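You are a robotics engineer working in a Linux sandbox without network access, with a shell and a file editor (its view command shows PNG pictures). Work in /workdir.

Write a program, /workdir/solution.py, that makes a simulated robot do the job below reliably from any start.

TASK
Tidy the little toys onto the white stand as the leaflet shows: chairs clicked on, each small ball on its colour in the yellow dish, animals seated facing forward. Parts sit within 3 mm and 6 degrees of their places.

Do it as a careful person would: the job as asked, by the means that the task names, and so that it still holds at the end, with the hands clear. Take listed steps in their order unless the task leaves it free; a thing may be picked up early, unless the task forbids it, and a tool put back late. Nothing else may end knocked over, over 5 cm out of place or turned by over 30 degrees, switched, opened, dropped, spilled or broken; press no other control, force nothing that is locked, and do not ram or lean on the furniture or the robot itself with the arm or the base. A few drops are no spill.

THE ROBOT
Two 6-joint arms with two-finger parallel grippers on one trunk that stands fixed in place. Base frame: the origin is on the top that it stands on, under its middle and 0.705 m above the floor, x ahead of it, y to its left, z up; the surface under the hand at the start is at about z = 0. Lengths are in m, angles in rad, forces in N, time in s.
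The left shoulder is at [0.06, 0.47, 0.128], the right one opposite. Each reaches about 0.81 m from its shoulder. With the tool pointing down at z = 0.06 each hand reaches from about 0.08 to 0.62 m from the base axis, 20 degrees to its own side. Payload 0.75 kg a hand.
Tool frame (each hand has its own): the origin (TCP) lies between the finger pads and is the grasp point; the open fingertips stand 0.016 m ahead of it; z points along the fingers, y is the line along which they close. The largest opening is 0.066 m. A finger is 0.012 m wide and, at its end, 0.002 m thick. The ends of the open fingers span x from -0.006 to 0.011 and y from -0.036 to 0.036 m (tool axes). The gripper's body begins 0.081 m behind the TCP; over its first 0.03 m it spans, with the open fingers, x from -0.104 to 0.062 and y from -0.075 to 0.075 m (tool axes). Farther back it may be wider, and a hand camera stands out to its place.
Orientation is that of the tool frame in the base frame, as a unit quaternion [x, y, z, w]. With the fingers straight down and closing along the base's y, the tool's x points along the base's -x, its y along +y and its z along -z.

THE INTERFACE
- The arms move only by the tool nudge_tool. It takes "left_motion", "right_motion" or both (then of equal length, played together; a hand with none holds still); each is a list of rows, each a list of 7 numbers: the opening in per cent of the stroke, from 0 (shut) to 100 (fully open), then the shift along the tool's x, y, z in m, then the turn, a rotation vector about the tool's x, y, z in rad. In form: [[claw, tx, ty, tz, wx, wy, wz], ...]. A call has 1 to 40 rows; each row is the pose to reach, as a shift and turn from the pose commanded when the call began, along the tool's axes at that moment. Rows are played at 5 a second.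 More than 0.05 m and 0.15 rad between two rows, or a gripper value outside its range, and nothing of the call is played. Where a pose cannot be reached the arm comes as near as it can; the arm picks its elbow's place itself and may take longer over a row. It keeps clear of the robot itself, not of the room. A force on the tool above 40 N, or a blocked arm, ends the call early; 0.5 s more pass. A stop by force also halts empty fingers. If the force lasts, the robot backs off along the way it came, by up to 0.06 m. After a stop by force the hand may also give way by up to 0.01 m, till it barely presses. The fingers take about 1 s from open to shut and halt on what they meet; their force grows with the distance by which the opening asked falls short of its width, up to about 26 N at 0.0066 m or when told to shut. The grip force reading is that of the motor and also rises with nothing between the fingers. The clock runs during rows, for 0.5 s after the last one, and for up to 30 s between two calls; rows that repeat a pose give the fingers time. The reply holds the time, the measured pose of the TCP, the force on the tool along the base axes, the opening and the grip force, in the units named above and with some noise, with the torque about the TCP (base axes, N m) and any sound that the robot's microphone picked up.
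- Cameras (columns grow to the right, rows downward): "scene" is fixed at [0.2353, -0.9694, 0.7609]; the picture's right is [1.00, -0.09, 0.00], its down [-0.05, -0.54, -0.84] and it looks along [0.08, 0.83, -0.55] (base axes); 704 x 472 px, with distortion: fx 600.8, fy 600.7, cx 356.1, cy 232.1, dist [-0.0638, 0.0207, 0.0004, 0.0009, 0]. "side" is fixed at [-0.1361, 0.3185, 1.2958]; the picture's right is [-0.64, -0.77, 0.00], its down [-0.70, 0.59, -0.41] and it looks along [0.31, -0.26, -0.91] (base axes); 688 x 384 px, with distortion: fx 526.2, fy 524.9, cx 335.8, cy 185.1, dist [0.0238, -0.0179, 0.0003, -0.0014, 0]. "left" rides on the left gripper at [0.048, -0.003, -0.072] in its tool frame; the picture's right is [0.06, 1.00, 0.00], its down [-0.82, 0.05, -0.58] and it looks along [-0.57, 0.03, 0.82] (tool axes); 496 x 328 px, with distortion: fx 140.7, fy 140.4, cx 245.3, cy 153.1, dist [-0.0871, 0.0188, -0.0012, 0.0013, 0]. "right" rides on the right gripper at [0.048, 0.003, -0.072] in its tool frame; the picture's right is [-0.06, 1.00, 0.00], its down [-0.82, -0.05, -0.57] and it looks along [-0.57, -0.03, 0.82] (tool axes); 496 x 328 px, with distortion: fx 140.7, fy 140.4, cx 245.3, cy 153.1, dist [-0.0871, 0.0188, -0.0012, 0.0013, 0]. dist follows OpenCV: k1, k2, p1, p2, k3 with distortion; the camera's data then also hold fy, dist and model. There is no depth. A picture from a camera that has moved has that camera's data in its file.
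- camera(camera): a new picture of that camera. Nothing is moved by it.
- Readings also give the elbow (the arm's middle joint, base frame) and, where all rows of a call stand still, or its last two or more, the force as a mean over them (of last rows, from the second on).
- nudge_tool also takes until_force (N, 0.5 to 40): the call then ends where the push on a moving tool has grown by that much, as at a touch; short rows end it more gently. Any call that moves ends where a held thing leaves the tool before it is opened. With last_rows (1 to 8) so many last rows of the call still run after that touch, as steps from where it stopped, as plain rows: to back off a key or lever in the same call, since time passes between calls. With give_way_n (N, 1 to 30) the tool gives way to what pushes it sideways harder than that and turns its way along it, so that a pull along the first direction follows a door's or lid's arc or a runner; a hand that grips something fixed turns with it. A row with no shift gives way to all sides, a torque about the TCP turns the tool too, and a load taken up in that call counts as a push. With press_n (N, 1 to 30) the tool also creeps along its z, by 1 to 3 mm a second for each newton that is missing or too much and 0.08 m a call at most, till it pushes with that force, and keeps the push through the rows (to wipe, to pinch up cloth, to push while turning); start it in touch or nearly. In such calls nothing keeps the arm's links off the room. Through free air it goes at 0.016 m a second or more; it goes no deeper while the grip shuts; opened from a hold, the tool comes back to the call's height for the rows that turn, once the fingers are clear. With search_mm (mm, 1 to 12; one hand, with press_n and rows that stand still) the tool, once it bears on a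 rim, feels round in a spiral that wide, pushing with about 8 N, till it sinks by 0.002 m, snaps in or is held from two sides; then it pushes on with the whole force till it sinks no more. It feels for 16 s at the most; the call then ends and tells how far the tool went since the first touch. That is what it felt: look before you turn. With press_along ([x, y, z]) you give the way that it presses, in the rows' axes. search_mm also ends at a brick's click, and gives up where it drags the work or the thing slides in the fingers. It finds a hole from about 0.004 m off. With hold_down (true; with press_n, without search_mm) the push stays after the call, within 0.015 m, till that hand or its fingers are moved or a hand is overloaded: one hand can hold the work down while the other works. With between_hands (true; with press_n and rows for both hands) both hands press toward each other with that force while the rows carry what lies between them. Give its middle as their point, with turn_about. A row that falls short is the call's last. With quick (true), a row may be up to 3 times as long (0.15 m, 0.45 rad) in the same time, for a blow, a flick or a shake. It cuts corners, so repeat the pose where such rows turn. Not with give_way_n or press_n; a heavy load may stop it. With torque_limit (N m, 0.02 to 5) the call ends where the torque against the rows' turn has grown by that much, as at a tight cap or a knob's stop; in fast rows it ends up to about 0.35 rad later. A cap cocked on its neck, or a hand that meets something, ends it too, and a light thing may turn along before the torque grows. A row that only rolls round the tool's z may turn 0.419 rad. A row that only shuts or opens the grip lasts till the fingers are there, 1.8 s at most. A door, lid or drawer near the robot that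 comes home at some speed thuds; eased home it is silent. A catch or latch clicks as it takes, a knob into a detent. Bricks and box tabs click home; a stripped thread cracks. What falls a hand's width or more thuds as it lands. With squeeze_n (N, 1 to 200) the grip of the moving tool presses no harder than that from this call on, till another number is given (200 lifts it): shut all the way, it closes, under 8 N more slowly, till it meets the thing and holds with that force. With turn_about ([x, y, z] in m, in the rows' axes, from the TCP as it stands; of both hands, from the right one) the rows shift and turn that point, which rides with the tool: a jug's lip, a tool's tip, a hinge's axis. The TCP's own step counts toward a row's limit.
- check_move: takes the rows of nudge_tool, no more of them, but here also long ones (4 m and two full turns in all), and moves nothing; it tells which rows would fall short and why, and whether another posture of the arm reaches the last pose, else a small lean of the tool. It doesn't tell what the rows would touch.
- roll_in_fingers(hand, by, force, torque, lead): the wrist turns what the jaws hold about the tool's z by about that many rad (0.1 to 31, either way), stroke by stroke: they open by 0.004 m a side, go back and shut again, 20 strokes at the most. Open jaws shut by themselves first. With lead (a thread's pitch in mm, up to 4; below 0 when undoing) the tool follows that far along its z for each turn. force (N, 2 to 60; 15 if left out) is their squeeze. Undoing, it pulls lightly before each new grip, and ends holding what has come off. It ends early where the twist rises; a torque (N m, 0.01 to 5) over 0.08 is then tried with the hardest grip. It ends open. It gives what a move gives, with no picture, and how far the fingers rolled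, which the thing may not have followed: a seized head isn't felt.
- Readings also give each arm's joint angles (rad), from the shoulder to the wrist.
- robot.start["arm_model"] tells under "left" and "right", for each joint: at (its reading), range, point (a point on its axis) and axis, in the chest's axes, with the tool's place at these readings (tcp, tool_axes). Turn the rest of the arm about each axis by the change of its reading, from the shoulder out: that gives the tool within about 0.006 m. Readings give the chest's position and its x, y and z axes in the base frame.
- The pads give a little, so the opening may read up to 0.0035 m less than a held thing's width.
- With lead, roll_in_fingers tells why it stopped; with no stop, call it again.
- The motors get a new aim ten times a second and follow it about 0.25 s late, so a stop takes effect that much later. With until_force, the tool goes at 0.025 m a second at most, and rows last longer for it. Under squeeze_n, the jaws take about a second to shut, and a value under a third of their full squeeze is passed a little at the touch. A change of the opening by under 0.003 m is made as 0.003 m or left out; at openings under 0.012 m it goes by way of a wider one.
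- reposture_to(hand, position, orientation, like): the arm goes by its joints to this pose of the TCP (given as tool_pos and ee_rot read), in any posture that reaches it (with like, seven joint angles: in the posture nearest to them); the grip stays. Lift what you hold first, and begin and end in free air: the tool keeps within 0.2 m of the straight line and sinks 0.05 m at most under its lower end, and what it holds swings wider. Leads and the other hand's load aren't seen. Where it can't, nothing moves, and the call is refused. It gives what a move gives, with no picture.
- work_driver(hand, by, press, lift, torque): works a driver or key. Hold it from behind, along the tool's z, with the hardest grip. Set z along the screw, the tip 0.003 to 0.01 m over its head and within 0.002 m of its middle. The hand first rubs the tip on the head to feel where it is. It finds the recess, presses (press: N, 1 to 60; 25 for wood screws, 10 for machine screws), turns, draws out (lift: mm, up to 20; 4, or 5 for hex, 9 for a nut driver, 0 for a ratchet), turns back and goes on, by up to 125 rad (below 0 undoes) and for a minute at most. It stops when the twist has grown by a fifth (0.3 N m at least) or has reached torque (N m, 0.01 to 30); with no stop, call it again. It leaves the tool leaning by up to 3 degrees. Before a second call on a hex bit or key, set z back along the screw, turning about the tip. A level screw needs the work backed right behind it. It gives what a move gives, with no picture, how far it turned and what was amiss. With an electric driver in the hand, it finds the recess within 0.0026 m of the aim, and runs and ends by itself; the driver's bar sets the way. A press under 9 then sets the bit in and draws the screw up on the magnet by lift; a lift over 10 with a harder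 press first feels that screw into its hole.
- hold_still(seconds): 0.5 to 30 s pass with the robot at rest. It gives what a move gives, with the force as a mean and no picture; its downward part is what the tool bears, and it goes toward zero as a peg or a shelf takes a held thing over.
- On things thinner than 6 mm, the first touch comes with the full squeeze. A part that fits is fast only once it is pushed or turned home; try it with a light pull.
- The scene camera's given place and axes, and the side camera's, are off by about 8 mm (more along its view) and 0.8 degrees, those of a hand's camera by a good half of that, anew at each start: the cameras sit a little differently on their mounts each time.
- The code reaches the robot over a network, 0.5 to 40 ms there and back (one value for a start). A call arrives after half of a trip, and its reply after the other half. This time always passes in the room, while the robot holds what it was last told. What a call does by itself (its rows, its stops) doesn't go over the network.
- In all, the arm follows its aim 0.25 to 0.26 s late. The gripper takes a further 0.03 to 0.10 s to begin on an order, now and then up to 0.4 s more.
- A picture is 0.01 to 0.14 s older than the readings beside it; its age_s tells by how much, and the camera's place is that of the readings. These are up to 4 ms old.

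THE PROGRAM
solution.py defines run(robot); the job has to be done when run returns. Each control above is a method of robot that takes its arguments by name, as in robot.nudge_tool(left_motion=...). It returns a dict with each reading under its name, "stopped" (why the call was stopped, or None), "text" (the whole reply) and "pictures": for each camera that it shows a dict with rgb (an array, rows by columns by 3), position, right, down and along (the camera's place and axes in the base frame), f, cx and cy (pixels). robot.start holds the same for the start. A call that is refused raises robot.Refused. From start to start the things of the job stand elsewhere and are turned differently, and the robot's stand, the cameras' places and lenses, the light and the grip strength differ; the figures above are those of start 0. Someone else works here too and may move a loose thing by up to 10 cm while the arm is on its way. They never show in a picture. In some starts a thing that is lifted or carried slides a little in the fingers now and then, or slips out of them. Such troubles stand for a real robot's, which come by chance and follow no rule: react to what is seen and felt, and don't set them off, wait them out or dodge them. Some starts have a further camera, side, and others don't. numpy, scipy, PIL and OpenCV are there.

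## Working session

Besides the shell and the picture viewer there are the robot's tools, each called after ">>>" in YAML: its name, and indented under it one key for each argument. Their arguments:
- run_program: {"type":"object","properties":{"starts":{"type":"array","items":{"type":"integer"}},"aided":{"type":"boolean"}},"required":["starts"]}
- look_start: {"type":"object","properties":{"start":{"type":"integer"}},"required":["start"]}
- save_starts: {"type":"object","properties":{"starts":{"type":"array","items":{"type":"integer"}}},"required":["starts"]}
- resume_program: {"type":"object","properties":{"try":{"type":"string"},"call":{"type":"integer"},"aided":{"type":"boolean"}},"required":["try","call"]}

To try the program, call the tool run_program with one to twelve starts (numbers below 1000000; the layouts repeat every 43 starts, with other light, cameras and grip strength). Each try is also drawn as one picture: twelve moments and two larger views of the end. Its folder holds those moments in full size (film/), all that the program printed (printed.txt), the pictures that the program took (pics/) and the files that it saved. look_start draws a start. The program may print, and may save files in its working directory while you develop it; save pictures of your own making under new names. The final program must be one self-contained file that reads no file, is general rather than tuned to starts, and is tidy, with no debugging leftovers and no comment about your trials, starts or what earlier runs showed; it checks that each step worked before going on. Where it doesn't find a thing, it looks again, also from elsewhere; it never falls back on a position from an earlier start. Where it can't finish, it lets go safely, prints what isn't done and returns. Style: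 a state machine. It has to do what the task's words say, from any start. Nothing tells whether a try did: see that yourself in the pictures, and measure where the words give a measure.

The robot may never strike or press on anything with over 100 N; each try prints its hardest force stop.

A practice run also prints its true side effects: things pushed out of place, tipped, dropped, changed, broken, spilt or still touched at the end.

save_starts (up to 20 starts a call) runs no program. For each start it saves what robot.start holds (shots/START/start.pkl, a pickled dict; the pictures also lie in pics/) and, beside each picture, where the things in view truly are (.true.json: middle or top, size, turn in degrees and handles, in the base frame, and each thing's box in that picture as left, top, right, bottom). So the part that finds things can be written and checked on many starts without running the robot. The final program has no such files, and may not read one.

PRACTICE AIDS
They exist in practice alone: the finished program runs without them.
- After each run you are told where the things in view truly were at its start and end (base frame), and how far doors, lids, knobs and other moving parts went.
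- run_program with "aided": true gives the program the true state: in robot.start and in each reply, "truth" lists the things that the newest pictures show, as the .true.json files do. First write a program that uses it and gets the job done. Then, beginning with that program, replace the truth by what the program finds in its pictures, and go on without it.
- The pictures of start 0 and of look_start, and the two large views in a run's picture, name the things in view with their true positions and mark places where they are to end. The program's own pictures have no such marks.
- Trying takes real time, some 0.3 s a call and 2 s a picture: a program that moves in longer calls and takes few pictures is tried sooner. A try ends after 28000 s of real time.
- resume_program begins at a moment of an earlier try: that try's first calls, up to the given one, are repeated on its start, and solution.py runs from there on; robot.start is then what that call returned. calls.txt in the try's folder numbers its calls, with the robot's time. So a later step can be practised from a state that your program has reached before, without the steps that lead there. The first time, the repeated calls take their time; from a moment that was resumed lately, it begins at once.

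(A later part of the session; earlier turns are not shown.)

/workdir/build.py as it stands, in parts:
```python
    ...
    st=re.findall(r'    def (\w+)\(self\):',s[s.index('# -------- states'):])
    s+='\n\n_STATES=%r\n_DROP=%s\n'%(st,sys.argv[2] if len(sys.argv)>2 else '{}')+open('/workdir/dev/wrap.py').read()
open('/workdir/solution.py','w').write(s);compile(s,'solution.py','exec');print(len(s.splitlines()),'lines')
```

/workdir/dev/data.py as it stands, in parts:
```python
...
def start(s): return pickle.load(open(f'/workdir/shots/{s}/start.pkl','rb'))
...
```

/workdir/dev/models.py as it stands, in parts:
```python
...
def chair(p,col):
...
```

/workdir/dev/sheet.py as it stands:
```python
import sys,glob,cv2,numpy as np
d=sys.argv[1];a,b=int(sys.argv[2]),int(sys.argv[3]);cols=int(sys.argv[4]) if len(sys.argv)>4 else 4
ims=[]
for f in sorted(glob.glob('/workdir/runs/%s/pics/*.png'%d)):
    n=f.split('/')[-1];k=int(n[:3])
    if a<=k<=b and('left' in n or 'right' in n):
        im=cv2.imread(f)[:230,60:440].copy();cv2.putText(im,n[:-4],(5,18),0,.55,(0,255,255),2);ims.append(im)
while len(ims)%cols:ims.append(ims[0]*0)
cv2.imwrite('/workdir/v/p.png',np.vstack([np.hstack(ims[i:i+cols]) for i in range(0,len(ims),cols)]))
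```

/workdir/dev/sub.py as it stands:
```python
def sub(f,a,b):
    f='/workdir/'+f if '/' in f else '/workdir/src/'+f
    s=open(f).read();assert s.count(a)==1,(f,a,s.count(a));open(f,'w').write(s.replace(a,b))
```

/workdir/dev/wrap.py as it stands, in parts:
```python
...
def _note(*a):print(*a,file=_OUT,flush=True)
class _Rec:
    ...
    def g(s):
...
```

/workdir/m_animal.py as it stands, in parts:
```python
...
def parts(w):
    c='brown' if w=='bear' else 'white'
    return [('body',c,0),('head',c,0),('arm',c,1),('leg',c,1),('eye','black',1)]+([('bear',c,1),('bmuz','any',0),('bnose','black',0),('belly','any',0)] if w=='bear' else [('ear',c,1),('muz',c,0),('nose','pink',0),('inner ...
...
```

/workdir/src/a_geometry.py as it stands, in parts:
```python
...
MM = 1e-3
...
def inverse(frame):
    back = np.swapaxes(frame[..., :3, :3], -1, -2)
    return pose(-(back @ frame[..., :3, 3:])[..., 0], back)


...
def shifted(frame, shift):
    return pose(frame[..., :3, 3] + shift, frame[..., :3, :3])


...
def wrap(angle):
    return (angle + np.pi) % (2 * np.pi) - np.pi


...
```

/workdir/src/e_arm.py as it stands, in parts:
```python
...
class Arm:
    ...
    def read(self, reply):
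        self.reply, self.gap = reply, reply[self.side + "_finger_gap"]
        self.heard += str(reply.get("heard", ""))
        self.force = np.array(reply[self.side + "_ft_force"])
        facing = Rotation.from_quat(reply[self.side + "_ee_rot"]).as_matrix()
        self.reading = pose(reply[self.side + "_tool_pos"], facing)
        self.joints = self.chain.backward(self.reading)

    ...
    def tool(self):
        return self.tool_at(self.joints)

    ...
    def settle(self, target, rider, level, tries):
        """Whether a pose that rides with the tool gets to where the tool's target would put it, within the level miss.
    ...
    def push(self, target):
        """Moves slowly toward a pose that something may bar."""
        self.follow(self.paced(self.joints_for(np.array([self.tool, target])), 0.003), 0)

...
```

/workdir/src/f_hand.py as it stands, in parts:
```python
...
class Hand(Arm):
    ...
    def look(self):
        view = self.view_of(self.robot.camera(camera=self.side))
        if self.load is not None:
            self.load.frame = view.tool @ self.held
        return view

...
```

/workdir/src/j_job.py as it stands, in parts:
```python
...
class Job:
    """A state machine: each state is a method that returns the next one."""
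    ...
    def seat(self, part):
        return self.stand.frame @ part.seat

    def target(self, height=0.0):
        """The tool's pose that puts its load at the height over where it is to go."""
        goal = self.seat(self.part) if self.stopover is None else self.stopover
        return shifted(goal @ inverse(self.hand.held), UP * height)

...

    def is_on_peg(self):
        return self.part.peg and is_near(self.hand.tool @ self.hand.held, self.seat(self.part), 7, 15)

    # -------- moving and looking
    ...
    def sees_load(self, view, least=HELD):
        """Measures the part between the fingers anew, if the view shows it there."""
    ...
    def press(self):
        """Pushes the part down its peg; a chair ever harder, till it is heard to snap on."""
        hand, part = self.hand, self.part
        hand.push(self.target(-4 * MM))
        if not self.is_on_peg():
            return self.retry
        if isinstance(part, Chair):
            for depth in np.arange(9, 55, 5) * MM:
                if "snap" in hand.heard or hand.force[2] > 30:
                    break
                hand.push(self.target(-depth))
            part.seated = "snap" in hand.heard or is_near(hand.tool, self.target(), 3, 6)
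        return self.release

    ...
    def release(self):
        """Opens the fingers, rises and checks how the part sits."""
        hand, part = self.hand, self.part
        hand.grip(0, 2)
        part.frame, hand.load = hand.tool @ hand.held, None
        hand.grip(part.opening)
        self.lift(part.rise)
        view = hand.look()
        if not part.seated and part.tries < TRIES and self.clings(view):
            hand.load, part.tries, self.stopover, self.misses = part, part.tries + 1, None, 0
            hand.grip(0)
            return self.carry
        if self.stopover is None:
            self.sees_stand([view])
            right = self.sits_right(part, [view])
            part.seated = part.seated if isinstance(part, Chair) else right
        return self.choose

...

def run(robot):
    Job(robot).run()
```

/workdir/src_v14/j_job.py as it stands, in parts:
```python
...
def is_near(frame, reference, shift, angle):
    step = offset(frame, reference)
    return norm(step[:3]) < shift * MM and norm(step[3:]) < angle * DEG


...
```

>>> run_program:
  starts: [1024,1025,1026,1027,1028,1029,1030,1031,1032,1033]
  aided: false

```text
start 1024: the program ran to its end; ended at 675 s after 301 calls; force stops 0; side effects: none; picture: runs/029_start1024/film.png
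truly, at the start (base frame, m): white toy stand middle [0.291, 0.074, 0.022], turned -82.0 degrees; little yellow dish middle [0.278, 0.371, 0.017], turned -65.0 degrees; small pink spiky ball middle [0.215, -0.192, 0.029], turned 60.0 degrees; small blue spiky ball middle [0.429, -0.168, 0.029], turned -65.0 degrees; small green spiky ball middle [0.35, -0.142, 0.03], turned -90.0 degrees; little brown bear middle [0.475, -0.003, 0.037], turned -1.0 degrees; little white rabbit middle [0.424, -0.218, 0.052], turned 66.0 degrees; little red chair middle [0.323, 0.222, 0.028], turned 140.0 degrees; little blue chair middle [0.234, 0.241, 0.028], turned -110.0 degrees; tray of little toys middle [0.35, -0.172, 0.007], turned -90.0 degrees; green stacking ring middle [0.365, -0.315, 0.009], turned -90.0 degrees; tray of little chairs middle [0.278, 0.321, 0.007], turned -90.0 degrees; blue stacking ring middle [0.285, -0.37, 0.009], turned -90.0 degrees; yellow stacking ring middle [0.5, -0.325, 0.061], turned -90.0 degrees; orange stacking ring middle [0.5, -0.325, 0.043], turned -90.0 degrees; red stacking ring middle [0.5, -0.325, 0.025], turned -90.0 degrees
truly, at the end (base frame, m): white toy stand middle [0.293, 0.07, 0.022], turned -83.0 degrees; little yellow dish middle [0.256, 0.066, 0.039], turned -84.0 degrees; small pink spiky ball middle [0.234, 0.096, 0.056], turned -51.0 degrees; small blue spiky ball middle [0.241, 0.032, 0.056], turned -98.0 degrees; small green spiky ball middle [0.292, 0.069, 0.056], turned -24.0 degrees; little brown bear middle [0.349, 0.12, 0.086], turned -84.0 degrees; little white rabbit middle [0.359, 0.036, 0.097], turned -84.0 degrees; little red chair middle [0.354, 0.119, 0.05], turned -83.0 degrees; little blue chair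 middle [0.363, 0.036, 0.05], turned -83.0 degrees; blue stacking ring middle [0.285, -0.37, 0.009], turned -90.0 degrees; red cube block middle [0.33, -0.44, 0.016], turned -90.0 degrees; blue cylinder block middle [0.308, -0.493, 0.019], turned -73.0 degrees; tray of little chairs middle [0.278, 0.321, 0.007], turned -90.0 degrees; yellow triangle block middle [0.335, -0.543, 0.019], turned -56.0 degrees; green stacking ring middle [0.365, -0.315, 0.009], turned -90.0 degrees; shape sorter lid middle [0.463, -0.515, 0.089], turned to -0.0 degrees (shut 0.0, open 115.0)
truly, parts that move: shape sorter lid turns from 0 (shut) to 115 (open) degrees: -0 at the start, -0 to -0 on the way, -0 at the end; left birch drawer slides from 0 (shut) to 304 (open) mm: 0 at the start, 0 to 0 on the way, 0 at the end; top grey drawer slides from 0 (shut) to 296 (open) mm: 0 at the start, 0 to 0 on the way, 0 at the end
All toys are in place.

start 1025: the program ran to its end; ended at 660 s after 280 calls; force stops 0; side effects: none; picture: runs/029_start1025/film.png
truly, at the start (base frame, m): white toy stand middle [0.284, 0.048, 0.022], turned 162.0 degrees; little yellow dish middle [0.28, 0.375, 0.017], turned -65.0 degrees; small pink spiky ball middle [0.473, -0.217, 0.029], turned -85.0 degrees; small blue spiky ball middle [0.487, 0.039, 0.024], turned 53.0 degrees; small green spiky ball middle [0.35, -0.142, 0.03], turned -90.0 degrees; little brown bear middle [0.417, -0.125, 0.042], turned 81.0 degrees; little white rabbit middle [0.479, 0.113, 0.047], turned 7.0 degrees; little red chair middle [0.324, 0.245, 0.028], turned -78.0 degrees; little blue chair middle [0.236, 0.245, 0.028], turned -110.0 degrees; tray of little toys middle [0.35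, -0.172, 0.007], turned -90.0 degrees; green stacking ring middle [0.365, -0.315, 0.009], turned -90.0 degrees; yellow stacking ring middle [0.5, -0.325, 0.061], turned -90.0 degrees; tray of little chairs middle [0.28, 0.325, 0.007], turned -90.0 degrees; orange stacking ring middle [0.5, -0.325, 0.043], turned -90.0 degrees; blue stacking ring middle [0.285, -0.37, 0.009], turned -90.0 degrees; red stacking ring middle [0.5, -0.325, 0.025], turned -90.0 degrees
truly, at the end (base frame, m): white toy stand middle [0.284, 0.048, 0.022], turned 162.0 degrees; little yellow dish middle [0.296, 0.084, 0.039], turned 162.0 degrees; small pink spiky ball middle [0.332, 0.092, 0.056], turned -130.0 degrees; small blue spiky ball middle [0.271, 0.111, 0.056], turned 54.0 degrees; small green spiky ball middle [0.284, 0.049, 0.056], turned -28.0 degrees; little brown bear middle [0.305, -0.024, 0.086], turned 162.0 degrees; little white rabbit middle [0.226, 0.002, 0.097], turned 162.0 degrees; little red chair middle [0.304, -0.028, 0.05], turned 162.0 degrees; little blue chair middle [0.224, -0.002, 0.05], turned 163.0 degrees; blue stacking ring middle [0.285, -0.37, 0.009], turned -90.0 degrees; red cube block middle [0.33, -0.44, 0.016], turned -90.0 degrees; blue cylinder block middle [0.308, -0.493, 0.019], turned -73.0 degrees; tray of little chairs middle [0.279, 0.326, 0.007], turned -90.0 degrees; green stacking ring middle [0.365, -0.315, 0.009], turned -90.0 degrees; yellow triangle block middle [0.335, -0.543, 0.019], turned -56.0 degrees; shape sorter lid middle [0.463, -0.515, 0.089], turned to -0.0 degrees (shut 0.0, open 115.0)
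truly, parts that move: shape sorter lid turns from 0 (shut) to 115 (open) degrees: -0 at the start, -0 to -0 on the way, -0 at the end; left birch drawer slides from 0 (shut) to 304 (open) mm: 0 at the start, 0 to 0 on the way, 0 at the end; top grey drawer slides from 0 (shut) to 296 (open) mm: 0 at the start, 0 to 0 on the way, 0 at the end
All toys are in place.

start 1026: the program ran to its end; ended at 669 s after 300 calls; force stops 0; side effects: none; picture: runs/029_start1026/film.png
truly, at the start (base frame, m): white toy stand middle [0.359, 0.068, 0.022], turned -97.0 degrees; little yellow dish middle [0.287, 0.368, 0.017], turned -61.0 degrees; small pink spiky ball middle [0.261, -0.172, 0.029], turned -85.0 degrees; small blue spiky ball middle [0.269, -0.105, 0.029], turned 78.0 degrees; small green spiky ball middle [0.351, -0.123, 0.03], turned -90.0 degrees; little brown bear middle [0.405, -0.185, 0.042], turned -76.0 degrees; little white rabbit middle [0.47, -0.154, 0.052], turned -89.0 degrees; little red chair middle [0.348, 0.22, 0.028], turned 44.0 degrees; little blue chair middle [0.171, 0.132, 0.023], turned -23.0 degrees; tray of little toys middle [0.35, -0.153, 0.007], turned -91.0 degrees; green stacking ring middle [0.365, -0.315, 0.009], turned -90.0 degrees; yellow stacking ring middle [0.5, -0.325, 0.061], turned -90.0 degrees; orange stacking ring middle [0.5, -0.325, 0.043], turned -90.0 degrees; red stacking ring middle [0.5, -0.325, 0.025], turned -90.0 degrees; ring stacker middle [0.5, -0.325, 0.072], turned -90.0 degrees; blue stacking ring middle [0.285, -0.37, 0.009], turned -90.0 degrees
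truly, at the end (base frame, m): white toy stand middle [0.359, 0.068, 0.022], turned -97.0 degrees; little yellow dish middle [0.321, 0.072, 0.039], turned -97.0 degrees; small pink spiky ball middle [0.307, 0.106, 0.056], turned -114.0 degrees; small blue spiky ball middle [0.299, 0.042, 0.056], turned 21.0 degrees; small green spiky ball middle [0.358, 0.067, 0.056], turned 129.0 degrees; little brown bear middle [0.426, 0.102, 0.086], turned -96.0 degrees; little white rabbit middle [0.416, 0.019, 0.097], turned -97.0 degrees; little red chair middle [0.43, 0.101, 0.05], turned -97.0 degrees; little blue chair middle [0.42, 0.018, 0.05], turned -97.0 degrees; blue stacking ring middle [0.285, -0.37, 0.009], turned -90.0 degrees; red cube block middle [0.33, -0.44, 0.016], turned -90.0 degrees; blue cylinder block middle [0.308, -0.493, 0.019], turned -73.0 degrees; tray of little chairs middle [0.291, 0.318, 0.007], turned -86.0 degrees; green stacking ring middle [0.365, -0.315, 0.009], turned -90.0 degrees; yellow triangle block middle [0.335, -0.543, 0.019], turned -56.0 degrees; shape sorter lid middle [0.463, -0.515, 0.089], turned to -0.0 degrees (shut 0.0, open 115.0)
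truly, parts that move: shape sorter lid turns from 0 (shut) to 115 (open) degrees: -0 at the start, -0 to -0 on the way, -0 at the end; left birch drawer slides from 0 (shut) to 304 (open) mm: 0 at the start, 0 to 0 on the way, 0 at the end; top grey drawer slides from 0 (shut) to 296 (open) mm: 0 at the start, 0 to 0 on the way, 0 at the end
All toys are in place.

start 1027: the program ran to its end; ended at 684 s after 324 calls; force stops 0; side effects: none; picture: runs/029_start1027/film.png
truly, at the start (base frame, m): white toy stand middle [0.286, 0.048, 0.022], turned -7.0 degrees; little yellow dish middle [0.296, 0.372, 0.017], turned -66.0 degrees; small pink spiky ball middle [0.23, -0.142, 0.03], turned -90.0 degrees; small blue spiky ball middle [0.29, -0.202, 0.03], turned -90.0 degrees; small green spiky ball middle [0.35, -0.142, 0.03], turned -90.0 degrees; little brown bear middle [0.453, 0.001, 0.037], turned 10.0 degrees; little white rabbit middle [0.487, -0.121, 0.052], turned -29.0 degrees; little red chair middle [0.338, 0.242, 0.028], turned -79.0 degrees; little blue chair middle [0.25, 0.243, 0.028], turned -111.0 degrees; tray of little toys middle [0.35, -0.172, 0.007], turned -90.0 degrees; tray of little chairs middle [0.296, 0.322, 0.007], turned -91.0 degrees; green stacking ring middle [0.365, -0.315, 0.009], turned -90.0 degrees; teal fish ball middle [0.478, 0.384, 0.052], turned -90.0 degrees; blue stacking ring middle [0.285, -0.37, 0.009], turned -90.0 degrees; yellow stacking ring middle [0.5, -0.325, 0.061], turned -90.0 degrees; orange stacking ring middle [0.5, -0.325, 0.043], turned -90.0 degrees
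truly, at the end (base frame, m): white toy stand middle [0.286, 0.048, 0.022], turned -7.0 degrees; little yellow dish middle [0.281, 0.01, 0.039], turned -7.0 degrees; small pink spiky ball middle [0.247, -0.005, 0.056], turned -13.0 degrees; small blue spiky ball middle [0.311, -0.013, 0.056], turned 32.0 degrees; small green spiky ball middle [0.286, 0.046, 0.056], turned -36.0 degrees; little brown bear middle [0.252, 0.115, 0.086], turned -6.0 degrees; little white rabbit middle [0.335, 0.103, 0.097], turned -9.0 degrees; little red chair middle [0.252, 0.118, 0.05], turned -7.0 degrees; little blue chair middle [0.336, 0.108, 0.05], turned -8.0 degrees; blue stacking ring middle [0.285, -0.37, 0.009], turned -90.0 degrees; red cube block middle [0.33, -0.44, 0.016], turned -90.0 degrees; blue cylinder block middle [0.308, -0.493, 0.019], turned -73.0 degrees; tray of little chairs middle [0.296, 0.322, 0.007], turned -91.0 degrees; green stacking ring middle [0.365, -0.315, 0.009], turned -90.0 degrees; yellow triangle block middle [0.335, -0.543, 0.019], turned -56.0 degrees; shape sorter lid middle [0.463, -0.515, 0.089], turned to -0.0 degrees (shut 0.0, open 115.0)
truly, parts that move: shape sorter lid turns from 0 (shut) to 115 (open) degrees: -0 at the start, -0 to -0 on the way, -0 at the end; left birch drawer slides from 0 (shut) to 304 (open) mm: 0 at the start, 0 to 0 on the way, 0 at the end; top grey drawer slides from 0 (shut) to 296 (open) mm: 0 at the start, 0 to 0 on the way, 0 at the end
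All toys are in place.

start 1028: the program ran to its end; ended at 806 s after 340 calls; force stops 0; side effects: none; picture: runs/029_start1028/film.png
truly, at the start (base frame, m): white toy stand middle [0.333, 0.053, 0.022], turned -90.0 degrees; little yellow dish middle [0.289, 0.369, 0.017], turned -87.0 degrees; small pink spiky ball middle [0.264, -0.107, 0.029], turned 148.0 degrees; small blue spiky ball middle [0.323, -0.21, 0.029], turned 130.0 degrees; small green spiky ball middle [0.348, -0.133, 0.03], turned -93.0 degrees; little brown bear middle [0.465, -0.199, 0.042], turned 107.0 degrees; little white rabbit middle [0.483, 0.114, 0.047], turned -105.0 degrees; little red chair middle [0.348, 0.25, 0.028], turned -73.0 degrees; little blue chair middle [0.26, 0.243, 0.028], turned -105.0 degrees; tray of little toys middle [0.347, -0.163, 0.007], turned -93.0 degrees; tray of little chairs middle [0.297, 0.326, 0.007], turned -85.0 degrees; green stacking ring middle [0.365, -0.315, 0.009], turned -90.0 degrees; teal fish ball middle [0.478, 0.384, 0.052], turned -90.0 degrees; toy corner leaflet middle [0.651, -0.034, 0.133], turned -87.0 degrees; yellow stacking ring middle [0.5, -0.325, 0.061], turned -90.0 degrees; orange stacking ring middle [0.5, -0.325, 0.043], turned -90.0 degrees
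truly, at the end (base frame, m): white toy stand middle [0.333, 0.053, 0.022], turned -90.0 degrees; little yellow dish middle [0.296, 0.053, 0.039], turned -90.0 degrees; small pink spiky ball middle [0.277, 0.085, 0.056], turned 161.0 degrees; small blue spiky ball middle [0.277, 0.021, 0.056], turned 30.0 degrees; small green spiky ball middle [0.333, 0.053, 0.056], turned 59.0 degrees; little brown bear middle [0.395, 0.095, 0.086], turned -90.0 degrees; little white rabbit middle [0.396, 0.01, 0.097], turned -90.0 degrees; little red chair middle [0.399, 0.095, 0.05], turned -91.0 degrees; little blue chair middle [0.399, 0.011, 0.05], turned -90.0 degrees; blue stacking ring middle [0.285, -0.37, 0.009], turned -90.0 degrees; red cube block middle [0.33, -0.44, 0.016], turned -90.0 degrees; blue cylinder block middle [0.308, -0.493, 0.019], turned -73.0 degrees; tray of little chairs middle [0.297, 0.326, 0.007], turned -85.0 degrees; green stacking ring middle [0.365, -0.315, 0.009], turned -90.0 degrees; yellow triangle block middle [0.335, -0.543, 0.019], turned -56.0 degrees; shape sorter lid middle [0.463, -0.515, 0.089], turned to -0.0 degrees (shut 0.0, open 115.0)
truly, parts that move: shape sorter lid turns from 0 (shut) to 115 (open) degrees: -0 at the start, -0 to -0 on the way, -0 at the end; left birch drawer slides from 0 (shut) to 304 (open) mm: 0 at the start, 0 to 0 on the way, 0 at the end; top grey drawer slides from 0 (shut) to 296 (open) mm: 0 at the start, 0 to 0 on the way, 0 at the end
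All toys are in place.

start 1029: the program ran to its end; ended at 671 s after 290 calls; force stops 0; side effects: none; picture: runs/029_start1029/film.png
truly, at the start (base frame, m): white toy stand middle [0.327, 0.055, 0.022], turned -83.0 degrees; little yellow dish middle [0.272, 0.372, 0.017], turned -77.0 degrees; small pink spiky ball middle [0.496, -0.036, 0.024], turned 90.0 degrees; small blue spiky ball middle [0.236, -0.21, 0.029], turned -44.0 degrees; small green spiky ball middle [0.35, -0.142, 0.03], turned -90.0 degrees; little brown bear middle [0.405, -0.203, 0.042], turned -75.0 degrees; little white rabbit middle [0.448, -0.132, 0.052], turned -5.0 degrees; little red chair middle [0.293, 0.212, 0.028], turned -61.0 degrees; little blue chair middle [0.184, 0.238, 0.028], turned -144.0 degrees; tray of little toys middle [0.35, -0.172, 0.007], turned -90.0 degrees; green stacking ring middle [0.365, -0.315, 0.009], turned -90.0 degrees; yellow stacking ring middle [0.5, -0.325, 0.061], turned -90.0 degrees; tray of little chairs middle [0.261, 0.323, 0.007], turned -102.0 degrees; orange stacking ring middle [0.5, -0.325, 0.043], turned -90.0 degrees; blue stacking ring middle [0.285, -0.37, 0.009], turned -90.0 degrees; red stacking ring middle [0.5, -0.325, 0.025], turned -90.0 degrees
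truly, at the end (base frame, m): white toy stand middle [0.327, 0.056, 0.022], turned -83.0 degrees; little yellow dish middle [0.289, 0.051, 0.039], turned -83.0 degrees; small pink spiky ball middle [0.266, 0.08, 0.056], turned 2.0 degrees; small blue spiky ball middle [0.274, 0.017, 0.056], turned -116.0 degrees; small green spiky ball middle [0.325, 0.055, 0.056], turned 89.0 degrees; little brown bear middle [0.382, 0.105, 0.086], turned -82.0 degrees; little white rabbit middle [0.393, 0.021, 0.097], turned -84.0 degrees; little red chair middle [0.387, 0.106, 0.05], turned -82.0 degrees; little blue chair middle [0.398, 0.023, 0.05], turned -82.0 degrees; blue stacking ring middle [0.285, -0.37, 0.009], turned -90.0 degrees; red cube block middle [0.33, -0.44, 0.016], turned -90.0 degrees; tray of little chairs middle [0.261, 0.324, 0.007], turned -102.0 degrees; blue cylinder block middle [0.308, -0.493, 0.019], turned -73.0 degrees; green stacking ring middle [0.365, -0.315, 0.009], turned -90.0 degrees; yellow triangle block middle [0.335, -0.543, 0.019], turned -56.0 degrees; shape sorter lid middle [0.463, -0.515, 0.089], turned to -0.0 degrees (shut 0.0, open 115.0)
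truly, parts that move: shape sorter lid turns from 0 (shut) to 115 (open) degrees: -0 at the start, -0 to -0 on the way, -0 at the end
All toys are in place.

start 1030: the program ran to its end; ended at 623 s after 280 calls; force stops 0; side effects: none; picture: runs/029_start1030/film.png
truly, at the start (base frame, m): white toy stand middle [0.375, 0.048, 0.022], turned 109.0 degrees; little yellow dish middle [0.28, 0.375, 0.017], turned -65.0 degrees; small pink spiky ball middle [0.245, -0.178, 0.029], turned 35.0 degrees; small blue spiky ball middle [0.29, -0.202, 0.03], turned -90.0 degrees; small green spiky ball middle [0.35, -0.142, 0.03], turned -90.0 degrees; little brown bear middle [0.357, -0.222, 0.042], turned -141.0 degrees; little white rabbit middle [0.285, -0.13, 0.052], turned 77.0 degrees; little red chair middle [0.324, 0.245, 0.028], turned -78.0 degrees; little blue chair middle [0.156, 0.203, 0.023], turned -43.0 degrees; tray of little toys middle [0.35, -0.172, 0.007], turned -90.0 degrees; green stacking ring middle [0.365, -0.315, 0.009], turned -90.0 degrees; yellow stacking ring middle [0.5, -0.325, 0.061], turned -90.0 degrees; blue stacking ring middle [0.285, -0.37, 0.009], turned -90.0 degrees; orange stacking ring middle [0.5, -0.325, 0.043], turned -90.0 degrees; red stacking ring middle [0.5, -0.325, 0.025], turned -90.0 degrees; ring stacker middle [0.5, -0.325, 0.072], turned -90.0 degrees
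truly, at the end (base frame, m): white toy stand middle [0.375, 0.049, 0.022], turned 109.0 degrees; little yellow dish middle [0.411, 0.06, 0.039], turned 106.0 degrees; small pink spiky ball middle [0.438, 0.035, 0.056], turned -157.0 degrees; small blue spiky ball middle [0.42, 0.096, 0.056], turned -139.0 degrees; small green spiky ball middle [0.375, 0.05, 0.056], turned -91.0 degrees; little brown bear middle [0.329, -0.012, 0.086], turned 109.0 degrees; little white rabbit middle [0.303, 0.069, 0.097], turned 109.0 degrees; little red chair middle [0.325, -0.012, 0.05], turned 109.0 degrees; little blue chair middle [0.299, 0.067, 0.05], turned 109.0 degrees; blue stacking ring middle [0.285, -0.37, 0.009], turned -90.0 degrees; red cube block middle [0.33, -0.44, 0.016], turned -90.0 degrees; blue cylinder block middle [0.308, -0.493, 0.019], turned -73.0 degrees; tray of little chairs middle [0.28, 0.325, 0.007], turned -90.0 degrees; green stacking ring middle [0.365, -0.315, 0.009], turned -90.0 degrees; yellow triangle block middle [0.335, -0.543, 0.019], turned -56.0 degrees; shape sorter lid middle [0.463, -0.515, 0.089], turned to -0.0 degrees (shut 0.0, open 115.0)
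truly, parts that move: shape sorter lid turns from 0 (shut) to 115 (open) degrees: -0 at the start, -0 to -0 on the way, -0 at the end; left birch drawer slides from 0 (shut) to 304 (open) mm: 0 at the start, 0 to 0 on the way, 0 at the end; top grey drawer slides from 0 (shut) to 296 (open) mm: 0 at the start, 0 to 0 on the way, 0 at the end
All toys are in place.

start 1031: the program ran to its end; ended at 863 s after 402 calls; force stops 1, the hardest at 40 N; side effects: none; picture: runs/029_start1031/film.png
truly, at the start (base frame, m): white toy stand middle [0.374, 0.057, 0.022], turned -115.0 degrees; little yellow dish middle [0.28, 0.375, 0.017], turned -65.0 degrees; small pink spiky ball middle [0.284, -0.126, 0.029], turned -31.0 degrees; small blue spiky ball middle [0.198, 0.075, 0.024], turned 3.0 degrees; small green spiky ball middle [0.352, -0.205, 0.029], turned 132.0 degrees; little brown bear middle [0.405, -0.203, 0.042], turned -75.0 degrees; little white rabbit middle [0.245, -0.21, 0.052], turned 150.0 degrees; little red chair middle [0.324, 0.245, 0.028], turned -78.0 degrees; little blue chair middle [0.159, 0.23, 0.023], turned -47.0 degrees; tray of little toys middle [0.35, -0.172, 0.007], turned -90.0 degrees; green stacking ring middle [0.365, -0.315, 0.009], turned -90.0 degrees; yellow stacking ring middle [0.5, -0.325, 0.061], turned -90.0 degrees; orange stacking ring middle [0.5, -0.325, 0.043], turned -90.0 degrees; blue stacking ring middle [0.285, -0.37, 0.009], turned -90.0 degrees; red stacking ring middle [0.5, -0.325, 0.025], turned -90.0 degrees; ring stacker middle [0.5, -0.325, 0.072], turned -90.0 degrees
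truly, at the end (base frame, m): white toy stand middle [0.371, 0.059, 0.022], turned -113.0 degrees; little yellow dish middle [0.336, 0.074, 0.039], turned -113.0 degrees; small pink spiky ball middle [0.332, 0.111, 0.056], turned -56.0 degrees; small blue spiky ball middle [0.306, 0.052, 0.056], turned 20.0 degrees; small green spiky ball middle [0.37, 0.059, 0.056], turned 140.0 degrees; little brown bear middle [0.445, 0.074, 0.086], turned -113.0 degrees; little white rabbit middle [0.411, -0.003, 0.097], turned -113.0 degrees; little red chair middle [0.448, 0.072, 0.05], turned -113.0 degrees; little blue chair middle [0.415, -0.005, 0.05], turned -113.0 degrees; blue stacking ring middle [0.285, -0.37, 0.009], turned -90.0 degrees; red cube block middle [0.33, -0.44, 0.016], turned -90.0 degrees; blue cylinder block middle [0.308, -0.493, 0.019], turned -73.0 degrees; tray of little chairs middle [0.282, 0.326, 0.007], turned -89.0 degrees; green stacking ring middle [0.365, -0.315, 0.009], turned -90.0 degrees; yellow triangle block middle [0.335, -0.543, 0.019], turned -56.0 degrees; shape sorter lid middle [0.463, -0.515, 0.089], turned to -0.0 degrees (shut 0.0, open 115.0)
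truly, parts that move: shape sorter lid turns from 0 (shut) to 115 (open) degrees: -0 at the start, -0 to -0 on the way, -0 at the end; left birch drawer slides from 0 (shut) to 304 (open) mm: 0 at the start, 0 to 0 on the way, 0 at the end; top grey drawer slides from 0 (shut) to 296 (open) mm: 0 at the start, 0 to 0 on the way, 0 at the end
All toys are in place.

start 1032: the program ran to its end; ended at 638 s after 302 calls; force stops 0; side effects: none; picture: runs/029_start1032/film.png
truly, at the start (base frame, m): white toy stand middle [0.303, 0.039, 0.022], turned -79.0 degrees; little yellow dish middle [0.257, 0.343, 0.017], turned -68.0 degrees; small pink spiky ball middle [0.256, -0.121, 0.029], turned 145.0 degrees; small blue spiky ball middle [0.219, -0.224, 0.029], turned -90.0 degrees; small green spiky ball middle [0.35, -0.142, 0.03], turned -90.0 degrees; little brown bear middle [0.405, -0.203, 0.042], turned -75.0 degrees; little white rabbit middle [0.42, -0.131, 0.052], turned 66.0 degrees; little red chair middle [0.294, 0.211, 0.028], turned -81.0 degrees; little blue chair middle [0.206, 0.216, 0.028], turned -113.0 degrees; tray of little toys middle [0.35, -0.172, 0.007], turned -90.0 degrees; green stacking ring middle [0.365, -0.315, 0.009], turned -90.0 degrees; yellow stacking ring middle [0.5, -0.325, 0.061], turned -90.0 degrees; orange stacking ring middle [0.5, -0.325, 0.043], turned -90.0 degrees; blue stacking ring middle [0.285, -0.37, 0.009], turned -90.0 degrees; red stacking ring middle [0.5, -0.325, 0.025], turned -90.0 degrees; ring stacker middle [0.5, -0.325, 0.072], turned -90.0 degrees
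truly, at the end (base frame, m): white toy stand middle [0.303, 0.039, 0.022], turned -79.0 degrees; little yellow dish middle [0.266, 0.031, 0.039], turned -79.0 degrees; small pink spiky ball middle [0.241, 0.059, 0.056], turned 127.0 degrees; small blue spiky ball middle [0.254, -0.004, 0.056], turned -70.0 degrees; small green spiky ball middle [0.302, 0.038, 0.056], turned -70.0 degrees; little brown bear middle [0.356, 0.093, 0.086], turned -77.0 degrees; little white rabbit middle [0.371, 0.011, 0.097], turned -80.0 degrees; little red chair middle [0.359, 0.093, 0.05], turned -79.0 degrees; little blue chair middle [0.376, 0.011, 0.05], turned -79.0 degrees; blue stacking ring middle [0.285, -0.37, 0.009], turned -90.0 degrees; red cube block middle [0.33, -0.44, 0.016], turned -90.0 degrees; blue cylinder block middle [0.308, -0.493, 0.019], turned -73.0 degrees; tray of little chairs middle [0.255, 0.293, 0.007], turned -93.0 degrees; green stacking ring middle [0.365, -0.315, 0.009], turned -90.0 degrees; yellow triangle block middle [0.335, -0.543, 0.019], turned -56.0 degrees; shape sorter lid middle [0.463, -0.515, 0.089], turned to -0.0 degrees (shut 0.0, open 115.0)
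truly, parts that move: shape sorter lid turns from 0 (shut) to 115 (open) degrees: -0 at the start, -0 to -0 on the way, -0 at the end; left birch drawer slides from 0 (shut) to 304 (open) mm: 0 at the start, 0 to 0 on the way, 0 at the end; top grey drawer slides from 0 (shut) to 296 (open) mm: 0 at the start, 0 to 0 on the way, 0 at the end
All toys are in place.

start 1033: the program ran to its end; ended at 788 s after 329 calls; force stops 0; side effects: none; picture: runs/029_start1033/film.png
truly, at the start (base frame, m): white toy stand middle [0.363, 0.085, 0.022], turned 86.0 degrees; little yellow dish middle [0.28, 0.375, 0.017], turned -65.0 degrees; small pink spiky ball middle [0.213, -0.179, 0.029], turned -73.0 degrees; small blue spiky ball middle [0.329, -0.016, 0.024], turned 167.0 degrees; small green spiky ball middle [0.35, -0.142, 0.03], turned -90.0 degrees; little brown bear middle [0.484, -0.21, 0.042], turned -147.0 degrees; little white rabbit middle [0.465, -0.129, 0.052], turned -4.0 degrees; little red chair middle [0.324, 0.245, 0.028], turned -78.0 degrees; little blue chair middle [0.236, 0.245, 0.028], turned -110.0 degrees; tray of little toys middle [0.35, -0.172, 0.007], turned -90.0 degrees; green stacking ring middle [0.365, -0.315, 0.009], turned -90.0 degrees; tray of little chairs middle [0.28, 0.325, 0.007], turned -90.0 degrees; yellow stacking ring middle [0.5, -0.325, 0.061], turned -90.0 degrees; blue stacking ring middle [0.285, -0.37, 0.009], turned -90.0 degrees; orange stacking ring middle [0.5, -0.325, 0.043], turned -90.0 degrees; red stacking ring middle [0.5, -0.325, 0.025], turned -90.0 degrees
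truly, at the end (base frame, m): white toy stand middle [0.363, 0.085, 0.022], turned 86.0 degrees; little yellow dish middle [0.402, 0.082, 0.039], turned 86.0 degrees; small pink spiky ball middle [0.418, 0.049, 0.056], turned 101.0 degrees; small blue spiky ball middle [0.422, 0.113, 0.056], turned -42.0 degrees; small green spiky ball middle [0.365, 0.085, 0.056], turned -51.0 degrees; little brown bear middle [0.299, 0.046, 0.086], turned 86.0 degrees; little white rabbit middle [0.304, 0.131, 0.097], turned 86.0 degrees; little red chair middle [0.295, 0.047, 0.05], turned 88.0 degrees; little blue chair middle [0.3, 0.131, 0.05], turned 86.0 degrees; blue stacking ring middle [0.285, -0.37, 0.009], turned -90.0 degrees; red cube block middle [0.33, -0.44, 0.016], turned -90.0 degrees; blue cylinder block middle [0.308, -0.493, 0.019], turned -73.0 degrees; tray of little chairs middle [0.28, 0.325, 0.007], turned -90.0 degrees; green stacking ring middle [0.365, -0.315, 0.009], turned -90.0 degrees; yellow triangle block middle [0.335, -0.543, 0.019], turned -56.0 degrees; shape sorter lid middle [0.463, -0.515, 0.089], turned to -0.0 degrees (shut 0.0, open 115.0)
truly, parts that move: shape sorter lid turns from 0 (shut) to 115 (open) degrees: -0 at the start, -0 to -0 on the way, -0 at the end
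All toys are in place.
```

```bash
cd /workdir && cat > dev/end029.txt <<'E'
1024|293 70 -83|256 66 -84|234 96|241 32|292 69|349 120 -84|359 36 -84|354 119 -83|363 36 -83
1025|284 48 162|296 84 162|332 92|271 111|284 49|305 -24 162|226 2 162|304 -28 162|224 -2 163
1026|359 68 -97|321 72 -97|307 106|299 42|358 67|426 102 -96|416 19 -97|430 101 -97|420 18 -97
1027|286 48 -7|281 10 -7|247 -5|311 -13|286 46|252 115 -6|335 103 -9|252 118 -7|336 108 -8
1028|333 53 -90|296 53 -90|277 85|277 21|333 53|395 95 -90|396 10 -90|399 95 -91|399 11 -90
1029|327 56 -83|289 51 -83|266 80|274 17|325 55|382 105 -82|393 21 -84|387 106 -82|398 23 -82
1030|375 49 109|411 60 106|438 35|420 96|375 50|329 -12 109|303 69 109|325 -12 109|299 67 109
1031|371 59 -113|336 74 -113|332 111|306 52|370 59|445 74 -113|411 -3 -113|448 72 -113|415 -5 -113
1032|303 39 -79|266 31 -79|241 59|254 -4|302 38|356 93 -77|371 11 -80|359 93 -79|376 11 -79
1033|363 85 86|402 82 86|418 49|422 113|365 85|299 46 86|304 131 86|295 47 88|300 131 86
E
python dev/judge.py dev/end029.txt; for d in runs/029_*; do echo $d $(ls $d/pics/*.png | wc -l) pics, anchors at: $(grep reposture $d/calls.txt | cut -d' ' -f1,2 | tr '\n' ';'); done; grep reposture runs/028_start1013/calls.txt; ls runs/029_start1031/pics | grep png | sed 's/.png//;s/_left/L/;s/_right/R/' | tr '\n' ' '
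```

```text
1024 dish 0.7 pink 1.0 blue 0.4 green 0.9 bear 1.5 rabbit 0.9 redch 0.4 bluech 0.5 | worst 1.5 mm (unrefined 1.5), 1 deg
1025 dish 0.1 pink 0.2 blue 0.5 green 0.5 bear 0.3 rabbit 1.0 redch 0.2 bluech 0.1 | worst 1.0 mm (unrefined 1.2), 1 deg
1026 dish 0.5 pink 0.4 blue 0.8 green 0.8 bear 0.2 rabbit 0.6 redch 0.5 bluech 0.5 | worst 0.8 mm (unrefined 1.1), 1 deg
1027 dish 0.3 pink 0.6 blue 0.8 green 0.8 bear 0.4 rabbit 1.4 redch 0.5 bluech 0.4 | worst 1.4 mm (unrefined 1.7), 2 deg
1028 dish 0.8 pink 0.3 blue 0.3 green 0.8 bear 0.4 rabbit 1.1 redch 0.2 bluech 0.2 | worst 1.1 mm (unrefined 1.3), 1 deg
1029 dish 0.3 pink 1.1 blue 1.0 green 1.3 bear 1.5 rabbit 1.6 redch 0.1 bluech 0.4 | worst 1.6 mm (unrefined 1.7), 1 deg
1030 dish 0.8 pink 1.4 blue 2.1 green 1.3 bear 1.0 rabbit 0.7 redch 0.7 bluech 0.4 | worst 2.1 mm (unrefined 2.6), 3 deg
1031 dish 0.1 pink 0.6 blue 0.5 green 0.5 bear 0.7 rabbit 1.2 redch 0.1 bluech 0.4 | worst 1.2 mm (unrefined 1.3), 0 deg
1032 dish 0.5 pink 0.3 blue 0.4 green 0.7 bear 0.7 rabbit 1.6 redch 0.4 bluech 0.3 | worst 1.6 mm (unrefined 1.8), 2 deg
1033 dish 0.8 pink 0.4 blue 0.2 green 0.7 bear 1.1 rabbit 0.2 redch 0.4 bluech 0.2 | worst 1.1 mm (unrefined 1.8), 2 deg
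runs/029_start1024 97 pics, anchors at:
runs/029_start1025 95 pics, anchors at: 55 179.3;
runs/029_start1026 92 pics, anchors at:
runs/029_start1027 97 pics, anchors at:
runs/029_start1028 103 pics, anchors at:
runs/029_start1029 94 pics, anchors at: 86 232.8;
runs/029_start1030 90 pics, anchors at:
runs/029_start1031 119 pics, anchors at: 177 432.4;
runs/029_start1032 94 pics, anchors at:
runs/029_start1033 99 pics, anchors at:
118 293.0 s reposture_to
000L 000R 000_scene 000_side 004L 007L 009L 012L 014L 017L 020L 025L 027L 033L 036L 040R 043R 045R 048R 051R 054R 057R 061R 068L 070L 072L 076L 078L 085L 091L 094L 096L 101L 106L 111L 117L 121L 123L 130L 132L 134L 136L 141L 143L 150L 155L 164L 166L 168L 170L 176L 178L 184L 190L 195L 209L 212L 219L 221L 223L 225L 231L 234L 238L 245L 251L 254L 256L 258L 263L 265L 271L 276L 285L 287L 289L 291L 294L 297L 303L 305L 311L 313L 315L 317L 321L 323L 327L 329L 334L 339L 344L 347L 349L 351L 357L 361L 364L 368L 373L 376R 378R 380R 387R 389R 395R 399R 404R 407R 409R 411R 416R 418R 424R 429R 437R 440L 443L 447L 
```

```bash
cd /workdir && sed -n 150,200p runs/029_start1031/calls.txt | awk '{printf "%s:%s:%s ", $1,$2,substr($4,1,3)}'; python dev/sheet.py 029_start1031 164 258
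```

```text
150:368.2:nud 151:369.6:nud 152:370.9:nud 153:372.2:nud 154:372.3:cam 155:374.1:nud 156:375.4:nud 157:376.7:nud 158:378.0:nud 159:378.0:cam 160:379.8:nud 161:381.1:nud 162:383.0:nud 163:395.2:nud 164:395.2:cam 165:397.6:nud 166:399.9:nud 167:402.4:nud 168:405.4:nud 169:408.5:nud 170:411.8:nud 171:415.1:nud 172:418.7:nud 173:422.6:nud 174:427.1:nud 175:430.9:nud 176:430.9:cam 177:432.4:rep 178:438.3:nud 179:438.3:cam 180:441.0:nud 181:443.1:nud 182:444.0:nud 183:445.9:nud 184:448.4:nud 185:448.5:cam 186:451.3:nud 187:451.3:cam 188:454.0:nud 189:454.0:cam 190:456.4:nud 191:456.4:cam 192:458.1:nud 193:459.5:nud 194:460.8:nud 195:462.7:nud 196:466.6:nud 197:466.6:cam 198:472.6:nud 199:472.6:cam 200:475.0:nud 
```

View /workdir/v/p.png

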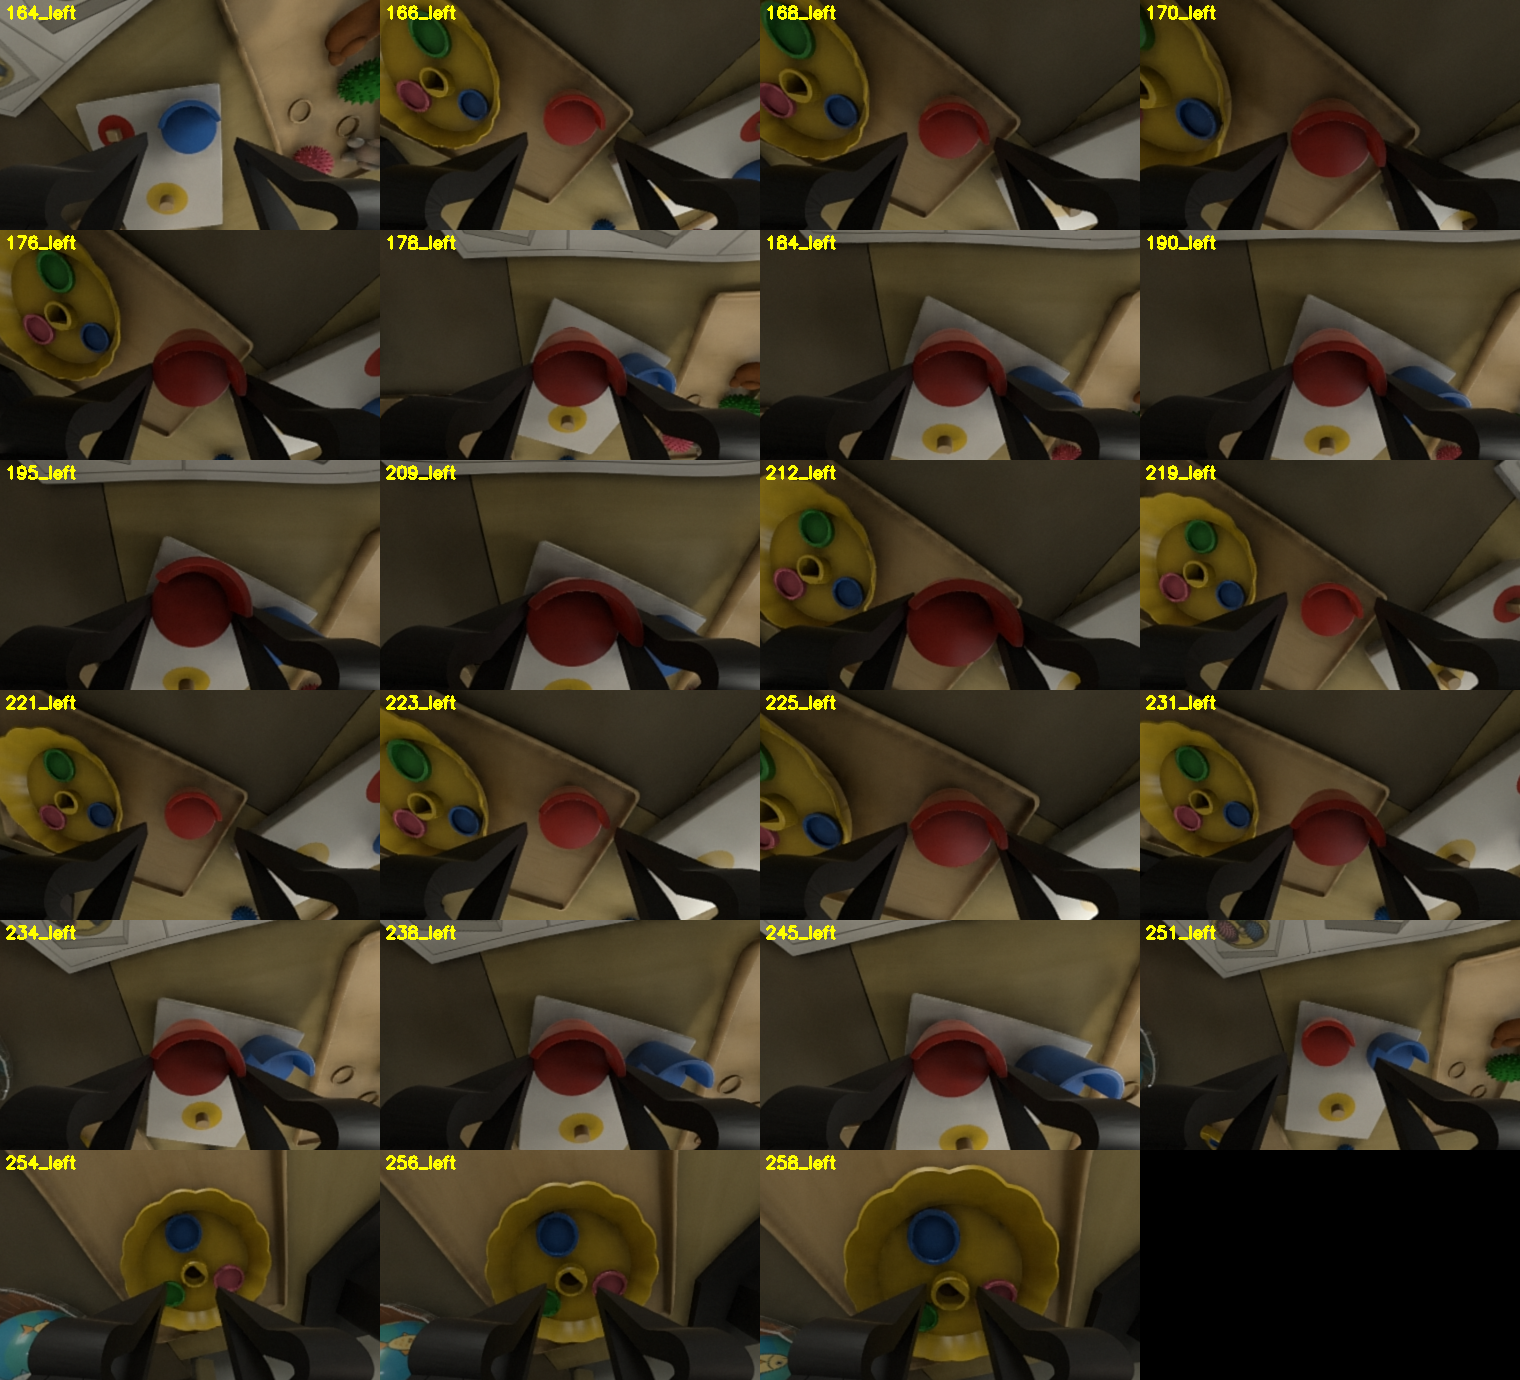

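```bash
cd /workdir && python - <<'E'
import re,glob,numpy as np
np.set_printoptions(precision=1,suppress=True,linewidth=200)
rows=[];nosnap=0
for f in sorted(glob.glob('runs/02[3456]_*/notes.txt')):
    t=open(f).read()
    for m in re.finditer(r'\nPRESS (\w+) chair.*?(?=\n[A-Z])',t,re.S):
        s=m.group(0);P=re.findall(r'push from \[[^\]]*\] to \[([^\]]*)\] f \[([^\]]*)\]',s)
        depth=[4]+list(range(9,55,5));z=[float(p[0].split()[2])-d for p,d in zip(P,depth)];F=[float(p[1].split()[2]) for p in P]
        snap='snap' in s
        pre='snap' in t[t.rfind('\nENGAGE',0,m.start()):m.start()]
        if not P:continue
        rows.append((len(P),z[0],min(z),max(F),snap,pre))
        if not(snap or pre) or min(z)<-1.5 or len(P)>5:print(f.split('/')[1],m.group(1),'snap',snap,pre,'z',np.array(z),'F',np.array(F))
r=np.array(rows,float);print(len(r),'presses; pushes',np.bincount(r[:,0].astype(int)),'z first',np.percentile(r[:,1],[0,5,50,95,100]),'z min',np.percentile(r[:,2],[0,5,50,95,100]),'snap in engage',r[:,5].sum())
# pose of the chair in the fingers after feeling
for f in sorted(glob.glob('runs/02[3456]_*/notes.txt')):
    t=open(f).read()
    for m in re.finditer(r'FEEL to \[([^\]]*)\].*\n(?:.*\n)*?   fit (\w+ ?\w*) sc (\S+) sup \S+ n \d+ \[([^\]]*)\]',t):
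        v=np.array(m.group(4).split(),float)
        if np.hypot(*v[3:5])>3 or abs(v[2])>2.5:print(f.split('/')[1],m.group(2),'feel',m.group(1),'moved in hand',v)
E
```

```text
023_start6 red snap True False z [  4.7   4.7   4.3   3.6   3.1   0.5  -1.3  -4.3 -13.3] F [ 3.   1.5 16.8 13.4 13.6 14.3 15.1 19.5 14.3]
024_start41 red snap False False z [11.] F [13.8]
89 presses; pushes [ 0 81  7  0  0  0  0  0  0  1] z first [-1.4 -0.7  0.1  1.3 11. ] z min [-13.3  -0.7   0.    0.7  11. ] snap in engage 30.0
023_start22 red chair feel  0.1  0.7 -1.6 -3.4 -2.6 -0.1 moved in hand [-0.9  1.   1.6  2.9  1.8  0.6]
024_start38 red chair feel  1.4 -0.8  3.5 -1.  -0.7  0.  moved in hand [-3.3  1.5 -1.1  1.9  6.3  2.2]
026_start46 blue chair feel -0.9  0.6 -2.6 -0.9 -2.9  0.1 moved in hand [-0.9  0.2  2.7  0.8  2.6 -1.1]
026_start46 red chair feel  0.3  0.3 -3.7 -1.1  0.3 -0.  moved in hand [-0.1  0.2  3.5  1.   0.1 -0.1]
026_start80 blue chair feel  2.7 -2.3  7.   0.7 -1.  -2.1 moved in hand [-3.3  1.8  0.7  5.8  9.8  2.9]
026_start80 red chair feel  1.  -1.5  1.8  1.1 -1.2  0.3 moved in hand [-1.6 -0.5  0.4 -1.8  4.5 -1. ]
```

```bash
cd /workdir && cp -r src src_v27 && python - <<'E'
import sys;sys.path.insert(0,'dev')
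from sub import sub
sub('j_job.py','''        """Pushes the part down its peg; a chair ever harder, till it is heard to snap on."""''',
'''        """Pushes the part down its peg; a chair ever harder while it sits straight, till it is heard to snap on."""''')
sub('j_job.py','''                    break
                hand.push(self.target(-depth))
''','''                    break
                if depth > 10 * MM and not (self.sees_load(hand.look()) and self.is_on_peg(3.5, 6)):
                    return self.retry
                hand.push(self.target(-depth))
''')
sub('j_job.py','''            part.seated = "snap" in hand.heard or is_near(hand.tool, self.target(), 3, 6)
''','''            part.seated = "snap" in hand.heard or self.is_on_peg(3, 6)
''')
sub('j_job.py','''    def is_on_peg(self):
        return self.part.peg and is_near(self.hand.tool @ self.hand.held, self.seat(self.part), 7, 15)
''','''    def is_on_peg(self, shift=7, angle=15):
        return self.part.peg and is_near(self.hand.tool @ self.hand.held, self.seat(self.part), shift, angle)
''')
sub('j_job.py','''            part.seated = part.seated if isinstance(part, Chair) else right
''','''            part.seated = ("snap" in hand.heard or (part.seated and right)) if isinstance(part, Chair) else right
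''')
sub('dev/wrap.py','''def run(robot):
''','''_en=Job.engage
def _e(s):
    if _DROP.get('jam') and isinstance(s.part,Chair) and not hasattr(s.part,'jammed'):
        s.part.jammed=1;g=np.random.default_rng(len(s.robot.log));a=g.uniform(0,7);d=g.uniform(1.3,3)*MM*np.array([np.cos(a),np.sin(a),0]);h=s.hand
        h.held=inverse(h.tool)@shifted(h.tool@h.held,d);_note('   JAM',d*1e3);h.settle(s.target(s.part.peg+2.5*MM),h.held,.6*MM,4)
    return _en(s)
Job.engage=_e
_ch=Job.choose
def _c(s):
    if _DROP.get('jam') and all(p.seated for p in s.parts[:2]):return s.finish
    return _ch(s)
Job.choose=_c
def run(robot):
''')
E
python build.py dev "{'jam':1}"
```

```text
1846 lines
```

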